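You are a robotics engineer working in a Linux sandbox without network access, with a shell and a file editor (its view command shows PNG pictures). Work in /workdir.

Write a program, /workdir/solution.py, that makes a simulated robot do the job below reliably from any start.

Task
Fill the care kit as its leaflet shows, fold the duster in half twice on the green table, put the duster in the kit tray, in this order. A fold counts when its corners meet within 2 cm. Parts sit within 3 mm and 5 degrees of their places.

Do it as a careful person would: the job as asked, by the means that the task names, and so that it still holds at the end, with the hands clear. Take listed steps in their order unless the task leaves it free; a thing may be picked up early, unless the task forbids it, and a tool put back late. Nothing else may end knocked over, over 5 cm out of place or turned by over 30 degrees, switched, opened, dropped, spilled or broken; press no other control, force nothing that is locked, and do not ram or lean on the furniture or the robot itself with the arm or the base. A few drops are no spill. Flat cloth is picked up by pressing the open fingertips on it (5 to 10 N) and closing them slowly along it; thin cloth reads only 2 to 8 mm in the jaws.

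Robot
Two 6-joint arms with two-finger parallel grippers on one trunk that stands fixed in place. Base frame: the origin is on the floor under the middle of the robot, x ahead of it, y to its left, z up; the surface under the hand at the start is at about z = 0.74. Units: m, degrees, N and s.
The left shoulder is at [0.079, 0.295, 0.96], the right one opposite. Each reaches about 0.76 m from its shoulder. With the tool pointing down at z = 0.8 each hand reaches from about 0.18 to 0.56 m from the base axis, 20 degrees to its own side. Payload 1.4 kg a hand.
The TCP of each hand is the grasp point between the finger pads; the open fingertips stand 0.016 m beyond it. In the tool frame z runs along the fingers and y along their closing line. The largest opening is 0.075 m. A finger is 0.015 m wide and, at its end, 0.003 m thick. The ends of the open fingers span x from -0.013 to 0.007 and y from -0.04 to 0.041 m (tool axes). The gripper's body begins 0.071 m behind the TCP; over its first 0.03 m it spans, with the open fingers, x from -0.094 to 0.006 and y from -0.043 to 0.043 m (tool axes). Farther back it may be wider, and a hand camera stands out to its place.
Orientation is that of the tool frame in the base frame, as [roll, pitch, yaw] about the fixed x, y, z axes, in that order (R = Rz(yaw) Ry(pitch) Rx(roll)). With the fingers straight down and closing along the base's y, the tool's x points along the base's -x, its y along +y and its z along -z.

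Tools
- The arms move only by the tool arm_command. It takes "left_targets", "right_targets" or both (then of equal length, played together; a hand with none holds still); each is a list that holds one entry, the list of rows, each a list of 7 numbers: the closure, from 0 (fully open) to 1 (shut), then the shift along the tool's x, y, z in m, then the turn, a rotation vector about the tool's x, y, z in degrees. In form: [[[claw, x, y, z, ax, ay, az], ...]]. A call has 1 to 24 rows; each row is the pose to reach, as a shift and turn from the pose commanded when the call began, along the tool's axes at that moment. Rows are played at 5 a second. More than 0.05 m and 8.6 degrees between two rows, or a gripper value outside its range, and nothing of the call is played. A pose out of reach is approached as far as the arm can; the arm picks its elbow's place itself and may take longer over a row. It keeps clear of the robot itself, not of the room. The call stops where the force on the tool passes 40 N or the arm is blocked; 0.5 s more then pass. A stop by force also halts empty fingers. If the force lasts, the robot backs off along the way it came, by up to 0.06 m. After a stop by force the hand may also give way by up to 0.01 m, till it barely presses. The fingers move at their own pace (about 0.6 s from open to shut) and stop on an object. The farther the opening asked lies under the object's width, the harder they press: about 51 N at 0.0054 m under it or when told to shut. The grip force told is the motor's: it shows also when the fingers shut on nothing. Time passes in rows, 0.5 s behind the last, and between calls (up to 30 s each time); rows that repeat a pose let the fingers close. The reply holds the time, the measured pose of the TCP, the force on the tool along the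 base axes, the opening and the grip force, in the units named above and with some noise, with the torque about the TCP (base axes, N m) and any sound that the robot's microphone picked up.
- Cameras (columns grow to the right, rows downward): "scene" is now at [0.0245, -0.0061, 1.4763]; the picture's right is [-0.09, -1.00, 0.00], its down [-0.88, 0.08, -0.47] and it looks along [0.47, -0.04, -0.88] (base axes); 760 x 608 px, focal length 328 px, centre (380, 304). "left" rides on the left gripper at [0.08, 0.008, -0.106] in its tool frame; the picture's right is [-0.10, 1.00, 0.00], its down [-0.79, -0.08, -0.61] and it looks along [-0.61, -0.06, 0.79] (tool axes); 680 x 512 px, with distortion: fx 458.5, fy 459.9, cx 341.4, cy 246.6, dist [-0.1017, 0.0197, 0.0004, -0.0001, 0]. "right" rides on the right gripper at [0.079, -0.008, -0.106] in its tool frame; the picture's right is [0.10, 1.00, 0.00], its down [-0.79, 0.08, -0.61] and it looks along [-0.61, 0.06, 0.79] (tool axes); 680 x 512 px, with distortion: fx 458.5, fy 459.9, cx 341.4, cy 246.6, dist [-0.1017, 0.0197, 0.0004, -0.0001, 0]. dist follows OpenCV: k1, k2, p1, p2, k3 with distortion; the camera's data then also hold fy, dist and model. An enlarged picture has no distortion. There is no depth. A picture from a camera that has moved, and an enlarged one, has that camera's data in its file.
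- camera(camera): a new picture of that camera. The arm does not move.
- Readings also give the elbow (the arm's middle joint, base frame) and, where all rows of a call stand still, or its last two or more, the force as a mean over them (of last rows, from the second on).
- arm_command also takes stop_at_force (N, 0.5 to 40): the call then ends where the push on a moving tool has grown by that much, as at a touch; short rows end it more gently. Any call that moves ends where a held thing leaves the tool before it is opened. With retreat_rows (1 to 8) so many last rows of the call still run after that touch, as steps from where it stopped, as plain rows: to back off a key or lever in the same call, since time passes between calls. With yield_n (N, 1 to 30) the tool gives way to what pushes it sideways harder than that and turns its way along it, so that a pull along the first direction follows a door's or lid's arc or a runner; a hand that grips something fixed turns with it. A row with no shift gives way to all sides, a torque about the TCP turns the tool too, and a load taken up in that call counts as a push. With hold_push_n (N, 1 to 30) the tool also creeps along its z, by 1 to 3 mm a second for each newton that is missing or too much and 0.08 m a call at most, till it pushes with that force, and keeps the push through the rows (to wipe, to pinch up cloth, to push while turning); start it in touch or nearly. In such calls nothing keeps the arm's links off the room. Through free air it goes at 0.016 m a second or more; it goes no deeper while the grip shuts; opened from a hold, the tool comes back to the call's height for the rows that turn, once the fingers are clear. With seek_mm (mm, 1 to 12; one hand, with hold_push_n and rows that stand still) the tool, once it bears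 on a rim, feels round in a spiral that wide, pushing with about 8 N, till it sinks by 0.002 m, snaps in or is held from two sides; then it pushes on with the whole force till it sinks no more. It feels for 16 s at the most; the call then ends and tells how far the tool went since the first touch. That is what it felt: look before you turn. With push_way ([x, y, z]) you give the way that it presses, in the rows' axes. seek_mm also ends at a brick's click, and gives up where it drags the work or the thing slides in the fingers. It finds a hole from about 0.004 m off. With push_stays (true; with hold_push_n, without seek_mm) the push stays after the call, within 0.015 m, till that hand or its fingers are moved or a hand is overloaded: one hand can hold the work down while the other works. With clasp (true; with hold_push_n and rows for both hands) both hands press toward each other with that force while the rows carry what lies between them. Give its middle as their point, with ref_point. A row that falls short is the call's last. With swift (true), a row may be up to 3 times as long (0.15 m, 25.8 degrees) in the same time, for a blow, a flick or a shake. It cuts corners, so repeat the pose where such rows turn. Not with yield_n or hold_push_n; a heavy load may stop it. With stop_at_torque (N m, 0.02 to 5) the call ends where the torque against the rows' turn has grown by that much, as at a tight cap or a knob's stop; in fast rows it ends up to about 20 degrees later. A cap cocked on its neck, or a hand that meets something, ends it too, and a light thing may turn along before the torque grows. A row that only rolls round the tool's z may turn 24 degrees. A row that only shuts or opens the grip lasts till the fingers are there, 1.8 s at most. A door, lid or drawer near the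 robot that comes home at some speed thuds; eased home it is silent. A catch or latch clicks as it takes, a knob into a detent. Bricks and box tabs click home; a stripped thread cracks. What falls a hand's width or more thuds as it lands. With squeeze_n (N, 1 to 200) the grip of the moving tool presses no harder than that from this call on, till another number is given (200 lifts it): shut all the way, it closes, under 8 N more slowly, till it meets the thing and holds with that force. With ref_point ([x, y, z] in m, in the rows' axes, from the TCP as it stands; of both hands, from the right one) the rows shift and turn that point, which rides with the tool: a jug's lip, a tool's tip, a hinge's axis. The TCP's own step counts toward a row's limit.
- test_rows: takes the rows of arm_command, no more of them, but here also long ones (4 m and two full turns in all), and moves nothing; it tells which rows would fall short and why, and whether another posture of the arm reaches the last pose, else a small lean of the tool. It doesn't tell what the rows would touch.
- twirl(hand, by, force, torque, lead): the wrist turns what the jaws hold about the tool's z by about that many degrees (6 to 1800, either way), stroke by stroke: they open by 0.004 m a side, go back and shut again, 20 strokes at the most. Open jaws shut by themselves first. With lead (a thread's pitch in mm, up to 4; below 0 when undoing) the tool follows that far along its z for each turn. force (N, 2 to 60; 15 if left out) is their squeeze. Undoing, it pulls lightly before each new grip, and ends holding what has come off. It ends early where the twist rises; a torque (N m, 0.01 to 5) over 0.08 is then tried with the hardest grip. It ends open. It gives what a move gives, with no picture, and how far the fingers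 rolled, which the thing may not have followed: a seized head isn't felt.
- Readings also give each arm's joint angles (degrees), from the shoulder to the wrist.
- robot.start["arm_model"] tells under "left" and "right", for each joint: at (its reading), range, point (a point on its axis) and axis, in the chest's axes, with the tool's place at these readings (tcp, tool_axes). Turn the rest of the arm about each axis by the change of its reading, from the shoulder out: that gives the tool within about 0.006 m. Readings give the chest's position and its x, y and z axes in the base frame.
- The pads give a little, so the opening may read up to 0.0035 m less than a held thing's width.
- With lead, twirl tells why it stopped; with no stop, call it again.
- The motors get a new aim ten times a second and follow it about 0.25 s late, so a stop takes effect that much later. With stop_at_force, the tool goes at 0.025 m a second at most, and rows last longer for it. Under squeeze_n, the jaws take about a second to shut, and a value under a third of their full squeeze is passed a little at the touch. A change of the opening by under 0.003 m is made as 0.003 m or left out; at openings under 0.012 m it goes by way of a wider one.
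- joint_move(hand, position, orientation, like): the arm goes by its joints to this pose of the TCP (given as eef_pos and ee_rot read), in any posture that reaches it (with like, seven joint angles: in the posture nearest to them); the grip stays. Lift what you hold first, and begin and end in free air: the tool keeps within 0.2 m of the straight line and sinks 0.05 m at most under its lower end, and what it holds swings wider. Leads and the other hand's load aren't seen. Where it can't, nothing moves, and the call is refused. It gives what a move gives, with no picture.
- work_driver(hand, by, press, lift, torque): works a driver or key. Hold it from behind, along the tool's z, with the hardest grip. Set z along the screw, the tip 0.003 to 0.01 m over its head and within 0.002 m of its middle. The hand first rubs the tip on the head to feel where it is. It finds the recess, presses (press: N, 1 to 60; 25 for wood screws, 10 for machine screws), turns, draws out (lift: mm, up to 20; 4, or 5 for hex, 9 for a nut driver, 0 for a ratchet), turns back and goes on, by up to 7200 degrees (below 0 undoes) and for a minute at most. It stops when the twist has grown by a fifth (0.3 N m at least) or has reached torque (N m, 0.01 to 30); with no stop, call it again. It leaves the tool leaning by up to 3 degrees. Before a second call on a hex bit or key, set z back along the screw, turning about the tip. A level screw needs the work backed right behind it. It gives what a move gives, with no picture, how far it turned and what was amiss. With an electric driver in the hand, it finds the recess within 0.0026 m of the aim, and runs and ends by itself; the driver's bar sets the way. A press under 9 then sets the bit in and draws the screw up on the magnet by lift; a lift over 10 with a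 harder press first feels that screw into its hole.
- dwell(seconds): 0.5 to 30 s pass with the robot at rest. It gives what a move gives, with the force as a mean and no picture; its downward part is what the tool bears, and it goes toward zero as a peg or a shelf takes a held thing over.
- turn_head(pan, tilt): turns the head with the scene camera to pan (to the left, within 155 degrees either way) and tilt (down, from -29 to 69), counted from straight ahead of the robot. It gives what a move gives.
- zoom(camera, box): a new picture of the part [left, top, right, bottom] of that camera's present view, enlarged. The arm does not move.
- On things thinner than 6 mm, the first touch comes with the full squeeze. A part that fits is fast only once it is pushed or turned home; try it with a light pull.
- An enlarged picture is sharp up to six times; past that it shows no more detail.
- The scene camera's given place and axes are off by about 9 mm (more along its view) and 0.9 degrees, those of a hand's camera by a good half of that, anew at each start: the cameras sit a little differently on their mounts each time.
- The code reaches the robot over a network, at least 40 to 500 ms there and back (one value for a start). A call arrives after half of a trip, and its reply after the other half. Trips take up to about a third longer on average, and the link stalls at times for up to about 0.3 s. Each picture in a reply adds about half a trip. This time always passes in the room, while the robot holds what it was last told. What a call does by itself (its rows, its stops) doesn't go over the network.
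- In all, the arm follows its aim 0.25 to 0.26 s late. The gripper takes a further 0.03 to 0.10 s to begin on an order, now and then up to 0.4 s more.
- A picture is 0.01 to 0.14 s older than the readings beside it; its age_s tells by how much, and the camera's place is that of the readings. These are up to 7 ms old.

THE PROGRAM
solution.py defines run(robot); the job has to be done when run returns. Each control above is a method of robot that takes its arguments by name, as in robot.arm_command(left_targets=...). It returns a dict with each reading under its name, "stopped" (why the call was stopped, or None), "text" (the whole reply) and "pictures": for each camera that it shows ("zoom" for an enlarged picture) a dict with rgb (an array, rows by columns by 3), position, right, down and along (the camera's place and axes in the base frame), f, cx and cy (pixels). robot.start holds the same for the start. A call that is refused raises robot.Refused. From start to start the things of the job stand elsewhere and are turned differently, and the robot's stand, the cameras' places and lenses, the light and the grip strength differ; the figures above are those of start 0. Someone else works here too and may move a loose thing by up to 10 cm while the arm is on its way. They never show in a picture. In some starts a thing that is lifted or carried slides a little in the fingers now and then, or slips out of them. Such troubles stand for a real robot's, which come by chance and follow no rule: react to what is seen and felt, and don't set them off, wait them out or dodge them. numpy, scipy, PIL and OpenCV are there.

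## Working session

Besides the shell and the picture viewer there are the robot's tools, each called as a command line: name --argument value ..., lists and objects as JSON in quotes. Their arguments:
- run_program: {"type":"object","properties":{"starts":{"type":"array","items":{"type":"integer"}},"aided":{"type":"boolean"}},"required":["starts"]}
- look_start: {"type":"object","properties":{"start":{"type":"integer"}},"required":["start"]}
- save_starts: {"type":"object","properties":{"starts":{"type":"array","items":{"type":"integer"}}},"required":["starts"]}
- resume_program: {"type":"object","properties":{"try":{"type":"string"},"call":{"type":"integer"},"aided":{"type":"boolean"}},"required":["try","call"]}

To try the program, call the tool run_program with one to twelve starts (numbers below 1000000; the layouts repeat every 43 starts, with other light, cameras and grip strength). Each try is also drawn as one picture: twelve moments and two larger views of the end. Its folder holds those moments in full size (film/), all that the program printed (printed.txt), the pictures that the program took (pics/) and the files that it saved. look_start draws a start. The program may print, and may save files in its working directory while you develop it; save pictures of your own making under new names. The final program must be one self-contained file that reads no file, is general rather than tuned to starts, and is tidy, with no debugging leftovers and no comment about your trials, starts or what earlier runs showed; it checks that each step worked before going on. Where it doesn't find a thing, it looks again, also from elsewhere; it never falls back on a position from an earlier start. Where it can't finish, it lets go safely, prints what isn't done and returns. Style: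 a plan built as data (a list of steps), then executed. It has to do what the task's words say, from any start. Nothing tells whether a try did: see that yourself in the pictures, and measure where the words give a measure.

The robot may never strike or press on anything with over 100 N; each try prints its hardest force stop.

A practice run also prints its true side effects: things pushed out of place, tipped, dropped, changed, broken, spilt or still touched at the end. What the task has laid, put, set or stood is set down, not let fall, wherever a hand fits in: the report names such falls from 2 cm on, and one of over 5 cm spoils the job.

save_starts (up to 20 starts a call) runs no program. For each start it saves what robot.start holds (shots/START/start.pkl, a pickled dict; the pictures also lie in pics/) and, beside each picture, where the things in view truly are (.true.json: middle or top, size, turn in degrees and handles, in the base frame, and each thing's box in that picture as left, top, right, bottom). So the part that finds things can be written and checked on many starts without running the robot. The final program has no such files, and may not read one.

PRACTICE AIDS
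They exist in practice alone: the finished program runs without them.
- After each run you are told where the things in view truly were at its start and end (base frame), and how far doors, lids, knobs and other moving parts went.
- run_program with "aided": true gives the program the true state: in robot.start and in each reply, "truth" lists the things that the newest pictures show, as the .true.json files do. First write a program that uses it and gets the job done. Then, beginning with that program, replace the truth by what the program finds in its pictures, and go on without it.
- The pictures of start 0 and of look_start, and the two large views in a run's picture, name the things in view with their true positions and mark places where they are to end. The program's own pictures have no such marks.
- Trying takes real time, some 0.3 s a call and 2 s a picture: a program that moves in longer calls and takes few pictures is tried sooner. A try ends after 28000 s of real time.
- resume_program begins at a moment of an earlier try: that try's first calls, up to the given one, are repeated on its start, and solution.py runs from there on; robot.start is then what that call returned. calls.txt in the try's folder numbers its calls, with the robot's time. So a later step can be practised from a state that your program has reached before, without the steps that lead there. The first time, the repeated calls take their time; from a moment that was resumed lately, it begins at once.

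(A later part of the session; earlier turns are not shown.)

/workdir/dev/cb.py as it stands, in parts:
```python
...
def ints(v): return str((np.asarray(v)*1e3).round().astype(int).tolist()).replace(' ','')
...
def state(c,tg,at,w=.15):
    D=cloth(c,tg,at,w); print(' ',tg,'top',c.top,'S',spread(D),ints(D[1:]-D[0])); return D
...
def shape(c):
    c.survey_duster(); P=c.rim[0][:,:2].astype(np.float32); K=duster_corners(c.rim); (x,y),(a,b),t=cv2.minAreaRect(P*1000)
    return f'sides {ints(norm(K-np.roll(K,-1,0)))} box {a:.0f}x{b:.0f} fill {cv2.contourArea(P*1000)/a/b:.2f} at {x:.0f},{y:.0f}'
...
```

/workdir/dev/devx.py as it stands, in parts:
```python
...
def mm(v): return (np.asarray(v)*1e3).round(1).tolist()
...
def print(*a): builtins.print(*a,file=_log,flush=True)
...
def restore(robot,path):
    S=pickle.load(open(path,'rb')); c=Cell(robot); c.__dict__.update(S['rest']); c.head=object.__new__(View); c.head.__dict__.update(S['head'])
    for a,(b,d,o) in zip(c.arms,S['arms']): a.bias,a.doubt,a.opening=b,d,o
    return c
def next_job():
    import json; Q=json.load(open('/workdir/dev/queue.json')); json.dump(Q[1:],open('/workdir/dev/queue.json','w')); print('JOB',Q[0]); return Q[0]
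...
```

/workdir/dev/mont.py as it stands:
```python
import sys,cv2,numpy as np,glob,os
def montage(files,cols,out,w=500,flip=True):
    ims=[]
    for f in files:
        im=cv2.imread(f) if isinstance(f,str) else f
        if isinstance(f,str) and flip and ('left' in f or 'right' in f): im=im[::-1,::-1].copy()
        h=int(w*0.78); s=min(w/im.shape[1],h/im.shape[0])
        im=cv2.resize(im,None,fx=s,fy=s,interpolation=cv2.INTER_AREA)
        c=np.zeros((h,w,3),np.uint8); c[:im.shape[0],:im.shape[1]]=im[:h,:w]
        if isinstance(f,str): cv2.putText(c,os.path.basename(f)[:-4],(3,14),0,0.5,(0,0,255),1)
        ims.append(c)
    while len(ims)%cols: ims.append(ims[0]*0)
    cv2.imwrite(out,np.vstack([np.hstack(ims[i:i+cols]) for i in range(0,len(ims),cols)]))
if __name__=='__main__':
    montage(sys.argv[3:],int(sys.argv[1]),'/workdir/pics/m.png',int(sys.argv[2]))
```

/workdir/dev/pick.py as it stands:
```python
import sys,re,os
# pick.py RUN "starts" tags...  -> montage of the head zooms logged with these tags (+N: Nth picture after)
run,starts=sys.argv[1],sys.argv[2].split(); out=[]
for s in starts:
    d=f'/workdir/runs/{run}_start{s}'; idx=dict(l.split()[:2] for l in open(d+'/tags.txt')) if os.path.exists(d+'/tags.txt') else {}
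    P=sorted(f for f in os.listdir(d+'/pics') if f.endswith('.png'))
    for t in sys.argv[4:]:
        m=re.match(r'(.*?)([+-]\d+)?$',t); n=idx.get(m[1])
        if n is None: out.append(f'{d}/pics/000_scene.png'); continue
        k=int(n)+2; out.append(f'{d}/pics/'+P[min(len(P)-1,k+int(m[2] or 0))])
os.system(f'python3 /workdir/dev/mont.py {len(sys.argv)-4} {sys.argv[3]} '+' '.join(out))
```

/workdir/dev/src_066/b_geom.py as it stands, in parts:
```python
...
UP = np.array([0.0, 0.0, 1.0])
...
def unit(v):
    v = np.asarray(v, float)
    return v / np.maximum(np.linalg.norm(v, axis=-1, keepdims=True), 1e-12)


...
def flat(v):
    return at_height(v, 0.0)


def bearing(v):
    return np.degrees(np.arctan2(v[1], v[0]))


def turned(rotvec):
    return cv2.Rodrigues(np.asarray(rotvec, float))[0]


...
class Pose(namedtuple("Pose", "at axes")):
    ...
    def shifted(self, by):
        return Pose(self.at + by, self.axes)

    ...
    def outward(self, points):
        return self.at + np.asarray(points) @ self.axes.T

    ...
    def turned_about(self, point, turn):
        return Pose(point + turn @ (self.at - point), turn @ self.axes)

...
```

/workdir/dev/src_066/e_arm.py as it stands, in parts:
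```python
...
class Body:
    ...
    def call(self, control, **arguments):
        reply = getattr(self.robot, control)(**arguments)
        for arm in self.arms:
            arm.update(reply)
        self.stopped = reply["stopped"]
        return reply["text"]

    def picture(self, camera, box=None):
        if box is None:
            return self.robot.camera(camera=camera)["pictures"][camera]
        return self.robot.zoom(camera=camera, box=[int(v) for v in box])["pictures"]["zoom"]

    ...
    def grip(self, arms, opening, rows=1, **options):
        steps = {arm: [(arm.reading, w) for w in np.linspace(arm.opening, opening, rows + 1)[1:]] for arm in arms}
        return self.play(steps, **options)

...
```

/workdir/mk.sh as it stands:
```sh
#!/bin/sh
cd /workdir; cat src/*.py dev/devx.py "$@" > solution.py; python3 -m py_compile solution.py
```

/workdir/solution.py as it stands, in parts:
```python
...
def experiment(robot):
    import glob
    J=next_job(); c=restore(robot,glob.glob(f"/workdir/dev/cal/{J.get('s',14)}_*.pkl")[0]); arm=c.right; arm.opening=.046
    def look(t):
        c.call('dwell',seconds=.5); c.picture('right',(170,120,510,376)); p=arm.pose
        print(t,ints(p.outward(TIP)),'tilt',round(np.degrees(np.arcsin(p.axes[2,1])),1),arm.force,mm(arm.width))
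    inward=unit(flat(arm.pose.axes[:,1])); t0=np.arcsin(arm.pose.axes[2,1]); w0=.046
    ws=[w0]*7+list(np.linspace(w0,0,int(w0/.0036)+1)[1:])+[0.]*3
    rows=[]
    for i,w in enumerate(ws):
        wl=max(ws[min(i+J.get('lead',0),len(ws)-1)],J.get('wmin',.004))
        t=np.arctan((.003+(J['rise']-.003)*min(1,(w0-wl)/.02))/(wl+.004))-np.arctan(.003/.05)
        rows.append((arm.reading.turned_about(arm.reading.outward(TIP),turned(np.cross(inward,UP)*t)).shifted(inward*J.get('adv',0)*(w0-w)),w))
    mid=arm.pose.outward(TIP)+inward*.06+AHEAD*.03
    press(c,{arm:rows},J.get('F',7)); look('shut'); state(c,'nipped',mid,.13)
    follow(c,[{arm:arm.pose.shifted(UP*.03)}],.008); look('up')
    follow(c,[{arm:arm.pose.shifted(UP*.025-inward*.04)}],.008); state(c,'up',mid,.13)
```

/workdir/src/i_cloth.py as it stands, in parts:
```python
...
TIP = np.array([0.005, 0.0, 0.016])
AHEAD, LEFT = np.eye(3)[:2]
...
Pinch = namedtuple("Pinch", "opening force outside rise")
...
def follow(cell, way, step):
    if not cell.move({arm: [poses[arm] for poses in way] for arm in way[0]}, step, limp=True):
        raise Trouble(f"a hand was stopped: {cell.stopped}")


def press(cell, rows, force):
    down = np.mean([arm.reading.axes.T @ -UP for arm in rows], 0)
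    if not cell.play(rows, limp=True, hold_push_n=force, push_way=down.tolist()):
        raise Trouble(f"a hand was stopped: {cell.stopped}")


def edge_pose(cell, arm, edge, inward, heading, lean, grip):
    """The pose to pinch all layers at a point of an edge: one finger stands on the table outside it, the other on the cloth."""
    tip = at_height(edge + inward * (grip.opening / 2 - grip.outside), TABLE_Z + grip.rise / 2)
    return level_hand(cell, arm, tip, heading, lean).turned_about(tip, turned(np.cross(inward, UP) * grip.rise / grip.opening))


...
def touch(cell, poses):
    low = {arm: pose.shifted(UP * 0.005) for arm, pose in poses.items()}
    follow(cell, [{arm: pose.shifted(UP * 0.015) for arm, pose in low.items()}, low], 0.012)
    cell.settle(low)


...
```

View /workdir/pics/m.png

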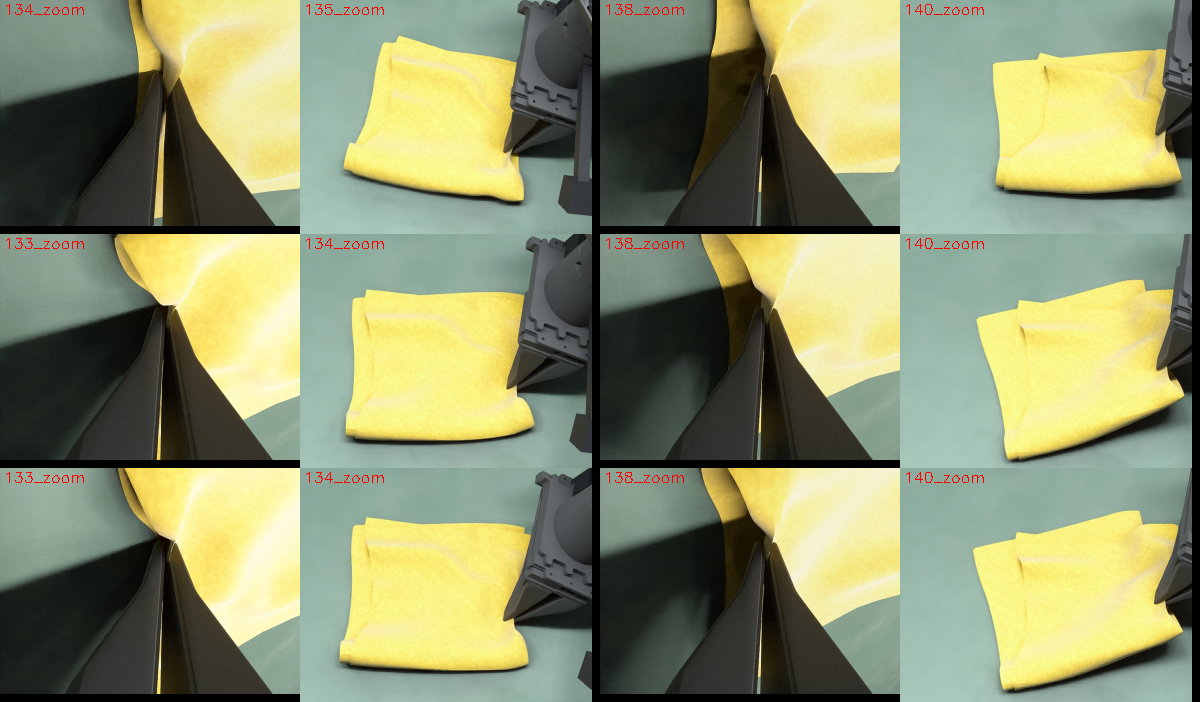

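```bash
cd /workdir && cat > dev/cd.py <<'EOF'
def experiment(robot):
    import glob
    J=next_job(); c=restore(robot,glob.glob(f"/workdir/dev/cal/{J.get('s',14)}_*.pkl")[0]); arm=c.right; arm.opening=.046
    def look(t):
        c.call('dwell',seconds=.5); c.picture('right',(170,120,510,376)); p=arm.pose
        print(t,ints(p.outward(TIP)),'tilt',round(np.degrees(np.arcsin(p.axes[2,1])),1),arm.force,mm(arm.width))
    inward=unit(flat(arm.pose.axes[:,1])); w0=J['w']; rise=J.get('rise',.003)
    edge=arm.pose.outward(TIP)-inward*.015+np.cross(inward,UP)*J.get('off',0)
    pose=edge_pose(c,arm,edge,inward,bearing(inward)-90,J.get('lean',4),Pinch(w0,7,.006,rise))
    follow(c,[{arm:arm.pose.shifted(UP*.025)}],.012); c.grip([arm],w0); touch(c,{arm:pose})
    ws=[w0]*7+list(np.linspace(w0,0,int(w0/.0036)+1)[1:])+[0.]*3
    rows=[]
    for i,w in enumerate(ws):
        wl=max(ws[min(i+J.get('lead',0),len(ws)-1)],J.get('wmin',.012))
        t=np.arctan(rise/(wl+.004))-np.arctan(rise/(w0+.004))
        rows.append((arm.reading.turned_about(arm.reading.outward(TIP),turned(np.cross(inward,UP)*t)).shifted(inward*J.get('adv',0)*(w0-w)),w))
    mid=arm.pose.outward(TIP)+inward*.06+AHEAD*.03
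    press(c,{arm:rows},J.get('F',7)); look('shut'); state(c,'nipped',mid,.13)
    follow(c,[{arm:arm.pose.shifted(UP*.03)}],.008); look('up')
    follow(c,[{arm:arm.pose.shifted(UP*.025-inward*.04)}],.008); state(c,'up',mid,.13)
EOF
./mk.sh dev/ka.py dev/cb.py dev/cd.py; echo '[{"w":0.058},{"w":0.074},{"w":0.058,"off":0.04},{"w":0.074,"off":0.04,"F":12}]' > dev/queue.json
cat > rs.sh <<'EOF'
#!/bin/bash
# rs.sh N : logs and montage of the last N resumes
cd /workdir; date; R=$(ls -d runs/*_start* | tail -$1); for r in $R; do cat $r/log.txt | grep -v '^real'; done
python3 dev/mont.py ${2:-4} ${3:-280} $(for r in $R; do ls $r/pics/*zoom.png | tail -${2:-4}; done)
EOF
chmod +x rs.sh
```

```text
(no output)
```

resume_program --try "072_start14" --call 106 --aided true

```text
start 14: the program ran to its end; ended at 172 s after 0 calls; force stops 0; side effects: none; picture: runs/077_start14/film.png
truly, at the start (base frame, m): polish tin middle [0.423, 0.418, 0.755], turned 28.0 degrees; oil bottle middle [0.679, 0.383, 0.779], turned -144.0 degrees; buffing brush middle [0.544, 0.39, 0.759], turned 39.0 degrees; filler stick middle [0.738, 0.304, 0.765], turned 170.0 degrees; filler stick middle [0.523, 0.318, 0.765], turned 159.0 degrees; duster middle [0.537, 0.109, 0.74], its own corners [[0.358, 0.264, 0.741], [0.383, -0.058, 0.741], [0.705, -0.04, 0.741], [0.68, 0.282, 0.741]], 100% lying open; green table top [0.635, 0.03, 0.74], turned -90.0 degrees; kit tray top [0.489, -0.236, 0.745], turned -90.0 degrees; kit tray middle [0.53, -0.236, 0.753], turned -90.0 degrees
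truly, at the end (base frame, m): polish tin middle [0.423, 0.418, 0.755], turned 28.0 degrees; oil bottle middle [0.679, 0.383, 0.779], turned -144.0 degrees; buffing brush middle [0.544, 0.39, 0.759], turned 39.0 degrees; filler stick middle [0.738, 0.304, 0.765], turned 170.0 degrees; filler stick middle [0.523, 0.318, 0.765], turned 159.0 degrees; duster middle [0.466, 0.039, 0.744], its own corners [[0.545, 0.105, 0.746], [0.549, 0.109, 0.741], [0.55, 0.108, 0.741], [0.555, 0.096, 0.746]], 27% lying open; green table top [0.635, 0.03, 0.74], turned -90.0 degrees; kit tray middle [0.53, -0.236, 0.753], turned -90.0 degrees; care kit leaflet middle [0.836, -0.138, 0.873], turned -91.0 degrees
```

resume_program --try "072_start14" --call 106 --aided true

```text
start 14: the program ran to its end; ended at 172 s after 0 calls; force stops 0; side effects: none; picture: runs/078_start14/film.png
truly, at the start (base frame, m): polish tin middle [0.423, 0.418, 0.755], turned 28.0 degrees; oil bottle middle [0.679, 0.383, 0.779], turned -144.0 degrees; buffing brush middle [0.544, 0.39, 0.759], turned 39.0 degrees; filler stick middle [0.738, 0.304, 0.765], turned 170.0 degrees; filler stick middle [0.523, 0.318, 0.765], turned 159.0 degrees; duster middle [0.537, 0.109, 0.74], its own corners [[0.358, 0.264, 0.741], [0.383, -0.058, 0.741], [0.705, -0.04, 0.741], [0.68, 0.282, 0.741]], 100% lying open; green table top [0.635, 0.03, 0.74], turned -90.0 degrees; kit tray top [0.489, -0.236, 0.745], turned -90.0 degrees; kit tray middle [0.53, -0.236, 0.753], turned -90.0 degrees
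truly, at the end (base frame, m): polish tin middle [0.423, 0.418, 0.755], turned 28.0 degrees; oil bottle middle [0.679, 0.383, 0.779], turned -144.0 degrees; buffing brush middle [0.544, 0.39, 0.759], turned 39.0 degrees; filler stick middle [0.738, 0.304, 0.765], turned 170.0 degrees; filler stick middle [0.523, 0.318, 0.765], turned 159.0 degrees; duster middle [0.466, 0.039, 0.744], its own corners [[0.545, 0.105, 0.746], [0.549, 0.109, 0.741], [0.55, 0.108, 0.741], [0.555, 0.096, 0.746]], 27% lying open; green table top [0.635, 0.03, 0.74], turned -90.0 degrees; kit tray middle [0.53, -0.236, 0.753], turned -90.0 degrees; care kit leaflet middle [0.836, -0.138, 0.873], turned -91.0 degrees
```

resume_program --try "072_start14" --call 106 --aided true

```text
start 14: the program ran to its end; ended at 172 s after 0 calls; force stops 0; side effects: none; picture: runs/079_start14/film.png
truly, at the start (base frame, m): polish tin middle [0.423, 0.418, 0.755], turned 28.0 degrees; oil bottle middle [0.679, 0.383, 0.779], turned -144.0 degrees; buffing brush middle [0.544, 0.39, 0.759], turned 39.0 degrees; filler stick middle [0.738, 0.304, 0.765], turned 170.0 degrees; filler stick middle [0.523, 0.318, 0.765], turned 159.0 degrees; duster middle [0.537, 0.109, 0.74], its own corners [[0.358, 0.264, 0.741], [0.383, -0.058, 0.741], [0.705, -0.04, 0.741], [0.68, 0.282, 0.741]], 100% lying open; green table top [0.635, 0.03, 0.74], turned -90.0 degrees; kit tray top [0.489, -0.236, 0.745], turned -90.0 degrees; kit tray middle [0.53, -0.236, 0.753], turned -90.0 degrees
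truly, at the end (base frame, m): polish tin middle [0.423, 0.418, 0.755], turned 28.0 degrees; oil bottle middle [0.679, 0.383, 0.779], turned -144.0 degrees; buffing brush middle [0.544, 0.39, 0.759], turned 39.0 degrees; filler stick middle [0.738, 0.304, 0.765], turned 170.0 degrees; filler stick middle [0.523, 0.318, 0.765], turned 159.0 degrees; duster middle [0.466, 0.039, 0.744], its own corners [[0.545, 0.105, 0.746], [0.549, 0.109, 0.741], [0.55, 0.108, 0.741], [0.555, 0.096, 0.746]], 27% lying open; green table top [0.635, 0.03, 0.74], turned -90.0 degrees; kit tray middle [0.53, -0.236, 0.753], turned -90.0 degrees; care kit leaflet middle [0.836, -0.138, 0.873], turned -91.0 degrees
```

resume_program --try "072_start14" --call 106 --aided true

```text
start 14: the program ran to its end; ended at 172 s after 0 calls; force stops 0; side effects: none; picture: runs/080_start14/film.png
truly, at the start (base frame, m): polish tin middle [0.423, 0.418, 0.755], turned 28.0 degrees; oil bottle middle [0.679, 0.383, 0.779], turned -144.0 degrees; buffing brush middle [0.544, 0.39, 0.759], turned 39.0 degrees; filler stick middle [0.738, 0.304, 0.765], turned 170.0 degrees; filler stick middle [0.523, 0.318, 0.765], turned 159.0 degrees; duster middle [0.537, 0.109, 0.74], its own corners [[0.358, 0.264, 0.741], [0.383, -0.058, 0.741], [0.705, -0.04, 0.741], [0.68, 0.282, 0.741]], 100% lying open; green table top [0.635, 0.03, 0.74], turned -90.0 degrees; kit tray top [0.489, -0.236, 0.745], turned -90.0 degrees; kit tray middle [0.53, -0.236, 0.753], turned -90.0 degrees
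truly, at the end (base frame, m): polish tin middle [0.423, 0.418, 0.755], turned 28.0 degrees; oil bottle middle [0.679, 0.383, 0.779], turned -144.0 degrees; buffing brush middle [0.544, 0.39, 0.759], turned 39.0 degrees; filler stick middle [0.738, 0.304, 0.765], turned 170.0 degrees; filler stick middle [0.523, 0.318, 0.765], turned 159.0 degrees; duster middle [0.466, 0.039, 0.744], its own corners [[0.545, 0.105, 0.746], [0.549, 0.109, 0.741], [0.55, 0.108, 0.741], [0.555, 0.096, 0.746]], 27% lying open; green table top [0.635, 0.03, 0.74], turned -90.0 degrees; kit tray middle [0.53, -0.236, 0.753], turned -90.0 degrees; care kit leaflet middle [0.836, -0.138, 0.873], turned -91.0 degrees
```

```bash
cd /workdir && ./rs.sh 4
```

```text
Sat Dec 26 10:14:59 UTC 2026
JOB {'w': 0.058}
ine 1371, in level_hand
    return roomiest(cell, arm, (hand_at(tip, heading + turn, lean + more) for _, more, turn in options))
  File "solution.py", line 1358, in roomiest
    room = min(room_for(arm, pose), clearance(cell, pose.outward(HAND)))
                                    ~~~~~~~~~^^^^^^^^^^^^^^^^^^^^^^^^^^
  File "solution.py", line 1037, in clearance
    np.maximum(cell.table[0] + 0.08 + (z - TABLE_Z) / 4 - x, y - cell.leaflet - 0.005),
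                                                             ~~^~~~~~~~~~~~~~
TypeError: unsupported operand type(s) for -: 'float' and 'NoneType'

JOB {'w': 0.074}
ine 1371, in level_hand
    return roomiest(cell, arm, (hand_at(tip, heading + turn, lean + more) for _, more, turn in options))
  File "solution.py", line 1358, in roomiest
    room = min(room_for(arm, pose), clearance(cell, pose.outward(HAND)))
                                    ~~~~~~~~~^^^^^^^^^^^^^^^^^^^^^^^^^^
  File "solution.py", line 1037, in clearance
    np.maximum(cell.table[0] + 0.08 + (z - TABLE_Z) / 4 - x, y - cell.leaflet - 0.005),
                                                             ~~^~~~~~~~~~~~~~
TypeError: unsupported operand type(s) for -: 'float' and 'NoneType'

JOB {'w': 0.058, 'off': 0.04}
ine 1371, in level_hand
    return roomiest(cell, arm, (hand_at(tip, heading + turn, lean + more) for _, more, turn in options))
  File "solution.py", line 1358, in roomiest
    room = min(room_for(arm, pose), clearance(cell, pose.outward(HAND)))
                                    ~~~~~~~~~^^^^^^^^^^^^^^^^^^^^^^^^^^
  File "solution.py", line 1037, in clearance
    np.maximum(cell.table[0] + 0.08 + (z - TABLE_Z) / 4 - x, y - cell.leaflet - 0.005),
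                                                             ~~^~~~~~~~~~~~~~
TypeError: unsupported operand type(s) for -: 'float' and 'NoneType'

JOB {'w': 0.074, 'off': 0.04, 'F': 12}
ine 1371, in level_hand
    return roomiest(cell, arm, (hand_at(tip, heading + turn, lean + more) for _, more, turn in options))
  File "solution.py", line 1358, in roomiest
    room = min(room_for(arm, pose), clearance(cell, pose.outward(HAND)))
                                    ~~~~~~~~~^^^^^^^^^^^^^^^^^^^^^^^^^^
  File "solution.py", line 1037, in clearance
    np.maximum(cell.table[0] + 0.08 + (z - TABLE_Z) / 4 - x, y - cell.leaflet - 0.005),
                                                             ~~^~~~~~~~~~~~~~
TypeError: unsupported operand type(s) for -: 'float' and 'NoneType'
ls: cannot access 'runs/077_start14/pics/*zoom.png': No such file or directory
ls: cannot access 'runs/078_start14/pics/*zoom.png': No such file or directory
ls: cannot access 'runs/079_start14/pics/*zoom.png': No such file or directory
ls: cannot access 'runs/080_start14/pics/*zoom.png': No such file or directory
Traceback (most recent call last):
  File "/workdir/dev/mont.py", line 15, in <module>
    montage(sys.argv[3:],int(sys.argv[1]),'/workdir/pics/m.png',int(sys.argv[2]))
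    ~~~~~~~^^^^^^^^^^^^^^^^^^^^^^^^^^^^^^^^^^^^^^^^^^^^^^^^^^^^^^^^^^^^^^^^^^^^^^
  File "/workdir/dev/mont.py", line 13, in montage
    cv2.imwrite(out,np.vstack([np.hstack(ims[i:i+cols]) for i in range(0,len(ims),cols)]))
                    ~~~~~~~~~^^^^^^^^^^^^^^^^^^^^^^^^^^^^^^^^^^^^^^^^^^^^^^^^^^^^^^^^^^^^
ValueError: need at least one array to concatenate
```

View /workdir/pics/m.png

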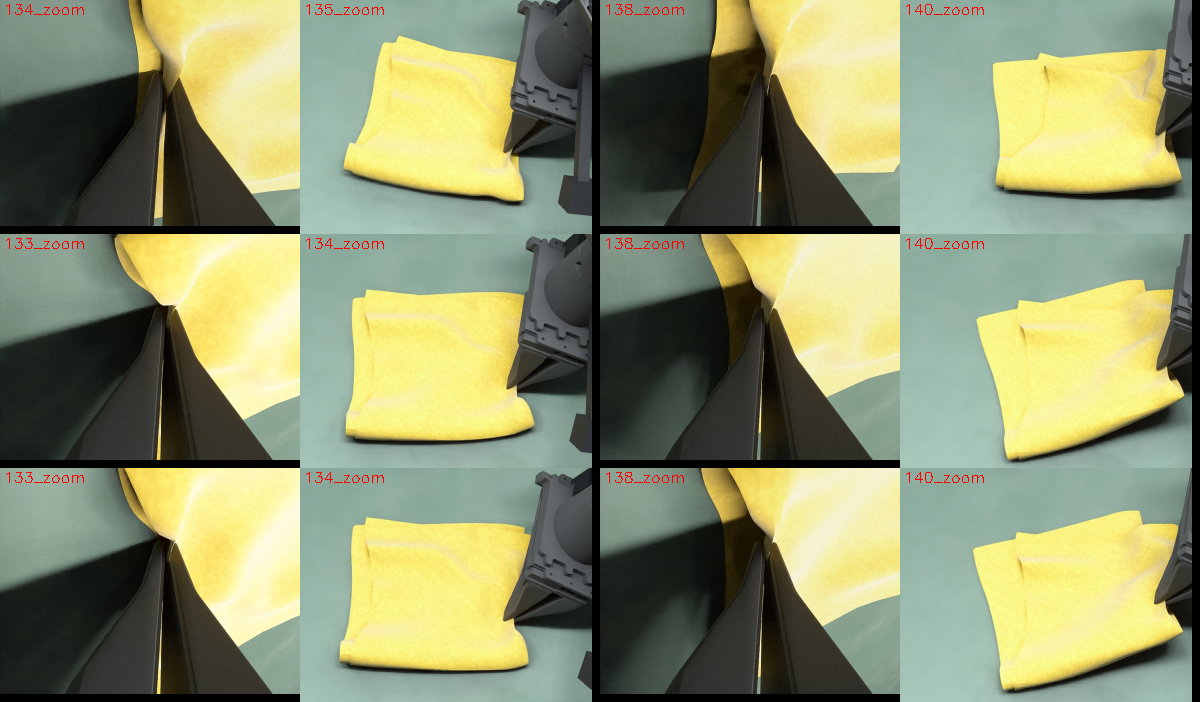

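```bash
cd /workdir && sed -i 's/^    inward=unit(flat(arm.pose.axes\[:,1\])); w0=J/    c.leaflet=0.; c.tray=np.array([c.table[0]-.105,c.table[1]-.266,c.table[2]])\n&/' dev/cd.py && grep -n "def level_pose" -A4 src/*.py && ./mk.sh dev/ka.py dev/cb.py dev/cd.py; echo '[{"w":0.058},{"w":0.074},{"w":0.058,"off":0.04},{"w":0.074,"off":0.04,"F":12}]' > dev/queue.json; sed -n 1,60p src/h_kit.py
```

```text
src/d_tray.py:31:def level_pose(place):
src/d_tray.py-32-    return Pose(at_height(place, 0.0), about_z(np.degrees(place[2])))
src/d_tray.py-33-
src/d_tray.py-34-
src/d_tray.py-35-def hole_floor(tray, part):
# ---------------------------------------------------------------- filling the kit

STAND_FRONT, STAND_TOP = 0.165, 0.84
PAD = np.array([-0.004, 0.0, 0.002])
SQUEEZE, PLAY_AT_PART = 40, 0.007

Grasp = namedtuple("Grasp", "turn lean tips")


def fingers(opening):
    return np.vstack([finger_points(opening, side) for side in (-1, 1)])


def clearance(cell, points, but=None):
    """How far points keep from the robot's stand, the leaflet, the tray's walls and the parts."""
    x, y, z = points.T
    gaps = [np.maximum(x - STAND_FRONT, z - STAND_TOP),
            np.maximum(cell.table[0] + 0.08 + (z - TABLE_Z) / 4 - x, y - cell.leaflet - 0.005),
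            gap_to_box(level_pose(cell.tray).inward(points), (*-TRAY_SIZE / 2, 0.0), (BLOCK_FRONT + WALL, TRAY_SIZE[1] / 2, WALL_TOP))]
    for part, pose in cell.parts.items():
        if part is not but:
            tops = [low for _, low, _ in part.drums[1:]] + [part.drums[-1][2]]
            gaps += [gap_to_drum(pose.inward(points), radius, top) for (radius, _, _), top in zip(part.drums, tops)]
    return min(gap.min() for gap in gaps)


def grasp_pose(arm, where, part, grasp):
    """The tool's pose for a part. One that lies on its side is taken near its top."""
    spot = where.at if stands(where) else where.outward([part.drums[0][0], 0.0, min(0.038, part.drums[0][2] - 0.005)])
    pose = placing(PAD, spot, attitude(arm.heading_to(spot) + grasp.turn, grasp.lean))
    return pose.shifted(UP * (spot[2] + grasp.tips - pose.outward(fingers(0.0))[:, 2].min()))


def room_for(arm, pose):
    """What a pose leaves of the arm's reach and of the hand's height over the table."""
    return min(arm.leeway(pose) - 0.006, pose.outward(HAND)[:, 2].min() - TABLE_Z)


def best_grasp(cell, arm, where, part, opening, grasps):
    """The grasp that leaves the most room for the hand and its arm, and of equal ones the plainest, or None."""
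    def worth(grasp):
        pose = grasp_pose(arm, where, part, grasp)
        room = min(room_for(arm, pose), 0.012)
        if room > 0:
            room = min(room, clearance(cell, pose.outward(shape), part))
        return room - 0.00002 * (abs(grasp.lean - 10) + abs(grasp.turn)) - 0.0003 * (grasp.tips != part.tips[0])

    shape = np.vstack([HAND, fingers(opening)])
    grasp = max(grasps, key=worth)
    print('  grasp', arm.name, part.name, grasp, mm(worth(grasp))) #D
    return grasp if worth(grasp) > -0.003 else None


def upright_grasps(part, least_lean=0):
    return [Grasp(turn, lean, tips) for turn in range(-70, 71, 10) for lean in range(least_lean, 60, 3) for tips in part.tips]


def fallen_grasps(arm, where, part, leans, ends):
    along = bearing(where.axes[:, 2]) - arm.heading_to(where.at)
    return [Grasp((along + end + 180) % 360 - 180, lean, max(0.002, part.drums[0][0] - 0.009)) for lean in leans for end in ends]
```

resume_program --try "072_start14" --call 106 --aided true

```text
start 14: the program ran to its end; ended at 194 s after 14 calls; force stops 0; side effects: duster is still touched; picture: runs/081_start14/film.png
truly, at the start (base frame, m): polish tin middle [0.423, 0.418, 0.755], turned 28.0 degrees; oil bottle middle [0.679, 0.383, 0.779], turned -144.0 degrees; buffing brush middle [0.544, 0.39, 0.759], turned 39.0 degrees; filler stick middle [0.738, 0.304, 0.765], turned 170.0 degrees; filler stick middle [0.523, 0.318, 0.765], turned 159.0 degrees; duster middle [0.537, 0.109, 0.74], its own corners [[0.358, 0.264, 0.741], [0.383, -0.058, 0.741], [0.705, -0.04, 0.741], [0.68, 0.282, 0.741]], 100% lying open; green table top [0.635, 0.03, 0.74], turned -90.0 degrees; kit tray top [0.489, -0.236, 0.745], turned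 -90.0 degrees; kit tray middle [0.53, -0.236, 0.753], turned -90.0 degrees
truly, at the end (base frame, m): polish tin middle [0.423, 0.418, 0.755], turned 28.0 degrees; oil bottle middle [0.679, 0.383, 0.779], turned -144.0 degrees; buffing brush middle [0.544, 0.39, 0.759], turned 39.0 degrees; filler stick middle [0.738, 0.304, 0.765], turned 170.0 degrees; filler stick middle [0.523, 0.318, 0.765], turned 159.0 degrees; duster middle [0.457, -0.023, 0.767], its own corners [[0.533, 0.028, 0.744], [0.539, 0.032, 0.741], [0.54, 0.03, 0.741], [0.544, 0.019, 0.745]], 19% lying open; green table top [0.635, 0.03, 0.74], turned -90.0 degrees; kit tray top [0.489, -0.236, 0.745], turned -90.0 degrees; kit tray middle [0.53, -0.236, 0.753], turned -90.0 degrees; care kit leaflet middle [0.836, -0.138, 0.873], turned -91.0 degrees
```

resume_program --try "072_start14" --call 106 --aided true

```text
start 14: the program ran to its end; ended at 190 s after 15 calls; force stops 0; side effects: duster is still touched; picture: runs/082_start14/film.png
truly, at the start (base frame, m): polish tin middle [0.423, 0.418, 0.755], turned 28.0 degrees; oil bottle middle [0.679, 0.383, 0.779], turned -144.0 degrees; buffing brush middle [0.544, 0.39, 0.759], turned 39.0 degrees; filler stick middle [0.738, 0.304, 0.765], turned 170.0 degrees; filler stick middle [0.523, 0.318, 0.765], turned 159.0 degrees; duster middle [0.537, 0.109, 0.74], its own corners [[0.358, 0.264, 0.741], [0.383, -0.058, 0.741], [0.705, -0.04, 0.741], [0.68, 0.282, 0.741]], 100% lying open; green table top [0.635, 0.03, 0.74], turned -90.0 degrees; kit tray top [0.489, -0.236, 0.745], turned -90.0 degrees; kit tray middle [0.53, -0.236, 0.753], turned -90.0 degrees
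truly, at the end (base frame, m): polish tin middle [0.423, 0.418, 0.755], turned 28.0 degrees; oil bottle middle [0.679, 0.383, 0.779], turned -144.0 degrees; buffing brush middle [0.544, 0.39, 0.759], turned 39.0 degrees; filler stick middle [0.738, 0.304, 0.765], turned 170.0 degrees; filler stick middle [0.523, 0.318, 0.765], turned 159.0 degrees; duster middle [0.463, -0.012, 0.769], its own corners [[0.542, 0.025, 0.743], [0.55, 0.042, 0.741], [0.55, 0.031, 0.742], [0.549, 0.016, 0.743]], 18% lying open; green table top [0.635, 0.03, 0.74], turned -90.0 degrees; kit tray top [0.489, -0.236, 0.745], turned -90.0 degrees; kit tray middle [0.53, -0.236, 0.753], turned -90.0 degrees; care kit leaflet middle [0.836, -0.138, 0.873], turned -91.0 degrees
```

resume_program --try "072_start14" --call 106 --aided true

```text
start 14: the program ran to its end; ended at 195 s after 15 calls; force stops 0; side effects: duster is still touched; picture: runs/083_start14/film.png
truly, at the start (base frame, m): polish tin middle [0.423, 0.418, 0.755], turned 28.0 degrees; oil bottle middle [0.679, 0.383, 0.779], turned -144.0 degrees; buffing brush middle [0.544, 0.39, 0.759], turned 39.0 degrees; filler stick middle [0.738, 0.304, 0.765], turned 170.0 degrees; filler stick middle [0.523, 0.318, 0.765], turned 159.0 degrees; duster middle [0.537, 0.109, 0.74], its own corners [[0.358, 0.264, 0.741], [0.383, -0.058, 0.741], [0.705, -0.04, 0.741], [0.68, 0.282, 0.741]], 100% lying open; green table top [0.635, 0.03, 0.74], turned -90.0 degrees; kit tray top [0.489, -0.236, 0.745], turned -90.0 degrees; kit tray middle [0.53, -0.236, 0.753], turned -90.0 degrees
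truly, at the end (base frame, m): polish tin middle [0.423, 0.418, 0.755], turned 28.0 degrees; oil bottle middle [0.679, 0.383, 0.779], turned -144.0 degrees; buffing brush middle [0.544, 0.39, 0.759], turned 39.0 degrees; filler stick middle [0.738, 0.304, 0.765], turned 170.0 degrees; filler stick middle [0.523, 0.318, 0.765], turned 159.0 degrees; duster middle [0.467, -0.012, 0.763], its own corners [[0.548, 0.035, 0.745], [0.549, 0.051, 0.741], [0.551, 0.045, 0.741], [0.555, 0.034, 0.745]], 22% lying open; green table top [0.635, 0.03, 0.74], turned -90.0 degrees; kit tray top [0.489, -0.236, 0.745], turned -90.0 degrees; kit tray middle [0.53, -0.236, 0.753], turned -90.0 degrees; care kit leaflet middle [0.836, -0.138, 0.873], turned -91.0 degrees
```

resume_program --try "072_start14" --call 106 --aided true

```text
start 14: the program ran to its end; ended at 190 s after 14 calls; force stops 0; side effects: duster is still touched; picture: runs/084_start14/film.png
truly, at the start (base frame, m): polish tin middle [0.423, 0.418, 0.755], turned 28.0 degrees; oil bottle middle [0.679, 0.383, 0.779], turned -144.0 degrees; buffing brush middle [0.544, 0.39, 0.759], turned 39.0 degrees; filler stick middle [0.738, 0.304, 0.765], turned 170.0 degrees; filler stick middle [0.523, 0.318, 0.765], turned 159.0 degrees; duster middle [0.537, 0.109, 0.74], its own corners [[0.358, 0.264, 0.741], [0.383, -0.058, 0.741], [0.705, -0.04, 0.741], [0.68, 0.282, 0.741]], 100% lying open; green table top [0.635, 0.03, 0.74], turned -90.0 degrees; kit tray top [0.489, -0.236, 0.745], turned -90.0 degrees; kit tray middle [0.53, -0.236, 0.753], turned -90.0 degrees
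truly, at the end (base frame, m): polish tin middle [0.423, 0.418, 0.755], turned 28.0 degrees; oil bottle middle [0.679, 0.383, 0.779], turned -144.0 degrees; buffing brush middle [0.544, 0.39, 0.759], turned 39.0 degrees; filler stick middle [0.738, 0.304, 0.765], turned 170.0 degrees; filler stick middle [0.523, 0.318, 0.765], turned 159.0 degrees; duster middle [0.469, -0.015, 0.765], its own corners [[0.554, 0.015, 0.744], [0.55, 0.055, 0.741], [0.56, 0.027, 0.741], [0.563, 0.012, 0.744]], 20% lying open; green table top [0.635, 0.03, 0.74], turned -90.0 degrees; kit tray top [0.489, -0.236, 0.745], turned -90.0 degrees; kit tray middle [0.53, -0.236, 0.753], turned -90.0 degrees; care kit leaflet middle [0.836, -0.138, 0.873], turned -91.0 degrees
```

```bash
cd /workdir && ./rs.sh 4
```

```text
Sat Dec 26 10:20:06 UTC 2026
JOB {'w': 0.058}
shut [409,-18,742] tilt 11.8 [-2.2 -1.3  5.5] 3.2
  nipped top 42 S 14.5 [[7,6,-5],[8,5,-5],[12,-7,-1]]
up [411,-22,765] tilt 10.5 [ 1.5  0.4 -1.8] 3.2
  up top 88 S 14.5 [[6,4,-3],[7,2,-3],[11,-9,1]]
JOB {'w': 0.074}
shut [411,-10,738] tilt 11.5 [-1.9 -3.7  6. ] 3.6
  nipped top 37 S 21.7 [[9,14,-6],[10,6,-5],[11,-7,-1]]
up [411,-11,761] tilt 11.2 [ 0.6  1.2 -1.5] 3.6
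  up top 78 S 26.1 [[8,17,-2],[8,6,-1],[7,-9,0]]
JOB {'w': 0.058, 'off': 0.04}
shut [450,-24,738] tilt 11.5 [2.7 1.  4.3] 3.9
  nipped top 26 S 16.9 [[6,14,-3],[7,10,-3],[12,-1,2]]
up [452,-23,763] tilt 11.7 [-0.4 -0.3 -0.8] 3.7
  up top 75 S 18.5 [[1,16,-4],[3,10,-4],[7,-1,0]]
JOB {'w': 0.074, 'off': 0.04, 'F': 12}
shut [451,-9,736] tilt 13.1 [-3.4 -4.7 12.1] 3.3
  nipped top 39 S 39.5 [[-5,35,-3],[6,14,-2],[11,-1,0]]
up [454,-9,754] tilt 13.0 [ 0.6  1.  -1.1] 3.2
  up top 79 S 45.0 [[-4,40,-3],[6,12,-3],[9,-3,0]]
```

View /workdir/pics/m.png

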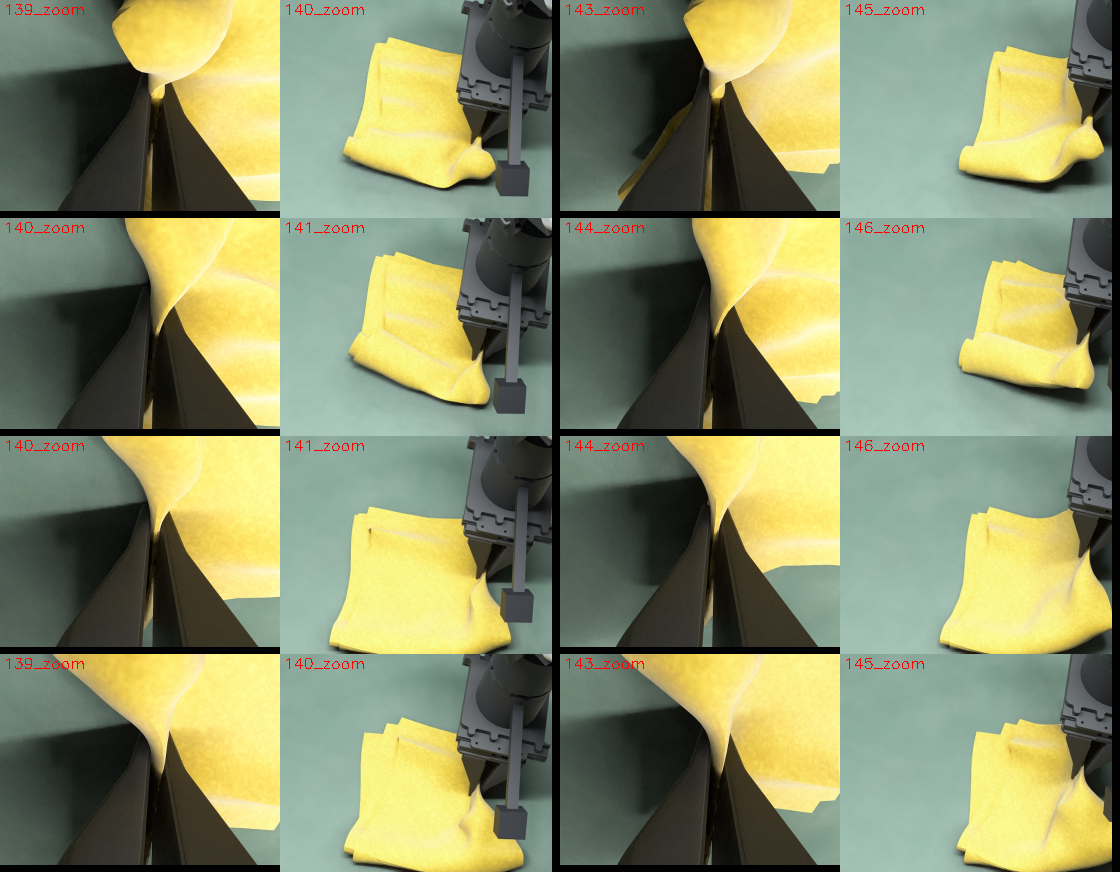

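```bash
cd /workdir; python3 dev/pick.py 072 "22 28 0" 230 turned pinched leftlift0 rightlift0 lifted; cp pics/m.png pics/m1.png; python3 dev/pick.py 072 "22 28 0" 230 regrip look relaid relaidh FOLD2; python3 -c "
import cv2,numpy as np
a,b=cv2.imread('pics/m1.png'),cv2.imread('pics/m.png'); w=min(a.shape[1],b.shape[1]); cv2.imwrite('pics/m.png',np.vstack([a[:,:w],b[:,:w]]))"
```

```text
(no output)
```

View /workdir/pics/m.png

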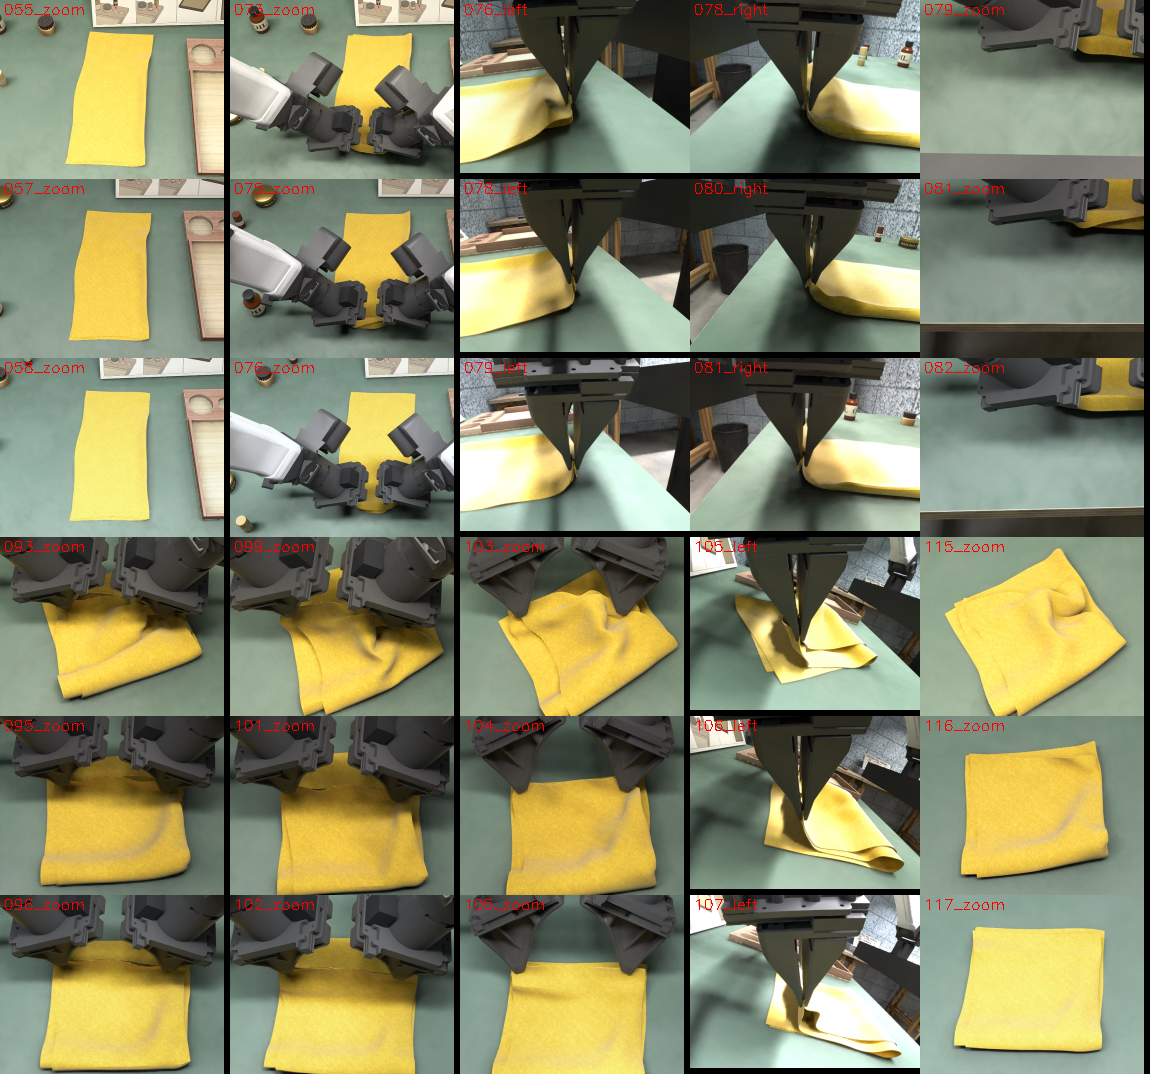

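```bash
cd /workdir && cat src/c_view.py | sed -n 60,143p; cat runs/072_start22/tags.txt | tr '\n' ' '; ls runs/072_start22/pics | sed -n 125,150p | tr '\n' ' '; cat dev/pick.py
```

```text
        return pixels, np.stack([-along[:, 1], along[:, 0]], 1)


def sample(image, pixels):
    """The image's values at a two-dimensional array of pixels."""
    pixels = np.clip(pixels, -1, 4000).astype(np.float32)
    parts = [cv2.remap(image, pixels[i:i + 30000], None, cv2.INTER_LINEAR, borderMode=cv2.BORDER_REPLICATE)
             for i in range(0, len(pixels), 30000)]
    return np.concatenate(parts).reshape(*pixels.shape[:2], -1)


def largest_patch(mask):
    count, labels, sizes, _ = cv2.connectedComponentsWithStats(mask.astype(np.uint8))
    return labels == 1 + sizes[1:, cv2.CC_STAT_AREA].argmax() if count > 1 else np.zeros(mask.shape, bool)


def border(mask):
    """The pixels round a mask's largest patch, in order."""
    contours = cv2.findContours(mask.astype(np.uint8), cv2.RETR_EXTERNAL, cv2.CHAIN_APPROX_NONE)[0]
    return max(contours, key=cv2.contourArea)[:, 0].astype(float) if contours else np.zeros((0, 2))


Edges = namedtuple("Edges", "index pixels normals")


def find_edges(view, points, tangents, reach, image=None, free=None):
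    """For each point of a model edge, the strongest edge in the picture within `reach` pixels across it."""
    image = view.smooth if image is None else image
    pixels, normals = view.normals(points, tangents)
    offsets = np.arange(-reach - 0.5, reach + 0.6, 0.5)
    profile = sample(image, pixels[:, None] + normals[:, None] * offsets[:, None])
    slope = norm(profile[:, 2:] - profile[:, :-2])
    peak = np.clip(slope.argmax(1), 1, slope.shape[1] - 2)
    before, top, after = (slope[np.arange(len(peak)), peak + k] for k in (-1, 0, 1))
    offset = offsets[peak + 1] + 0.25 * (before - after) / np.minimum(before - 2 * top + after, -1e-6)
    good = (top >= before) & (top >= after) & (top > 1.5) & view.shows(pixels, reach + 1)
    if free is not None:
        good &= sample(free, pixels[:, None])[:, 0, 0] > 0.5
    return Edges(np.flatnonzero(good), (pixels + normals * offset[:, None])[good], normals[good])


def misfit(view, points, edges):
    """How many pixels the model's points lie off the edges found for them."""
    return ((view.project(points[edges.index]) - edges.pixels) * edges.normals).sum(1)


def edge_worth(view, image, pixels, normals, step, free=None):
    """Near 1 where the image has an edge across the normal, else near 0 or below."""
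    along = normals[..., ::-1] * (1, -1)
    across, along = (norm(sample(image, pixels + way * step) - sample(image, pixels - way * step)) for way in (normals, along))
    worth = (across - along) / (across + along + 12) * view.shows(pixels)
    return worth if free is None else worth * sample(free, pixels)[..., 0]


def best_shift(view, points, tangents, reach, image, free=None):
    """The shift in pixels that lays a model's edges best on the picture's."""
    pixels, normals = view.normals(points, tangents)
    step = max(1.5, reach / 25)
    steps = np.arange(-reach, reach + 0.1, step)
    shifts = np.stack(np.meshgrid(steps, steps), -1).reshape(-1, 1, 2)
    worth = edge_worth(view, cv2.GaussianBlur(image, (0, 0), step / 1.5), pixels + shifts, normals, step, free)
    return shifts[worth.sum(1).argmax(), 0]


def masked(view, free, points, margin):
    """The mask without the pixels that a convex thing covers."""
    hull, free = cv2.convexHull(np.round(np.clip(view.project(points), -9000, 9000)).astype(np.int32)), free.copy()
    cv2.fillConvexPoly(free, hull, 0.0)
    cv2.polylines(free, [hull], True, 0.0, 1 + int(2 * margin))
    return free


def fit_model(view, model, x, spread, reaches, free=None):
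    """Lays the edges that `model` gives for x on the picture. Returns x and the share of the visible ones that match."""
    mean = np.array(x, float)
    for reach in reaches:
        found = find_edges(view, *model(x), reach, free=free)
        x = solve(lambda x: misfit(view, model(x)[0], found), x, mean, spread, reach / 3)[0]
    points = model(x)[0]
    pixels = view.project(points)
    visible = view.shows(pixels, 4) * (1 if free is None else sample(free, pixels[:, None])[:, 0, 0])
    near = max(1.2, 0.6 * view.pixels_per_mm(points.mean(0)))
    return x, (np.abs(misfit(view, points, found)) < near).sum() / max(visible.sum(), 0.35 * len(points))

fold1 8 turned 14 lefthover0 18 righthover0 19 pinched 20 leftlift0 21 rightlift0 22 lifted 23 far 24 regrip 25 far 26 look 27 relaid 28 relaidh 29 FOLD2 32 nipped 38 nip 39 up 40 across 41 TRAY 44 import sys,re,os
# pick.py RUN "starts" tags...  -> montage of the head zooms logged with these tags (+N: Nth picture after)
run,starts=sys.argv[1],sys.argv[2].split(); out=[]
for s in starts:
    d=f'/workdir/runs/{run}_start{s}'; idx=dict(l.split()[:2] for l in open(d+'/tags.txt')) if os.path.exists(d+'/tags.txt') else {}
    P=sorted(f for f in os.listdir(d+'/pics') if f.endswith('.png'))
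    for t in sys.argv[4:]:
        m=re.match(r'(.*?)([+-]\d+)?$',t); n=idx.get(m[1])
        if n is None: out.append(f'{d}/pics/000_scene.png'); continue
        k=int(n)+2; out.append(f'{d}/pics/'+P[min(len(P)-1,k+int(m[2] or 0))])
os.system(f'python3 /workdir/dev/mont.py {len(sys.argv)-4} {sys.argv[3]} '+' '.join(out))
```

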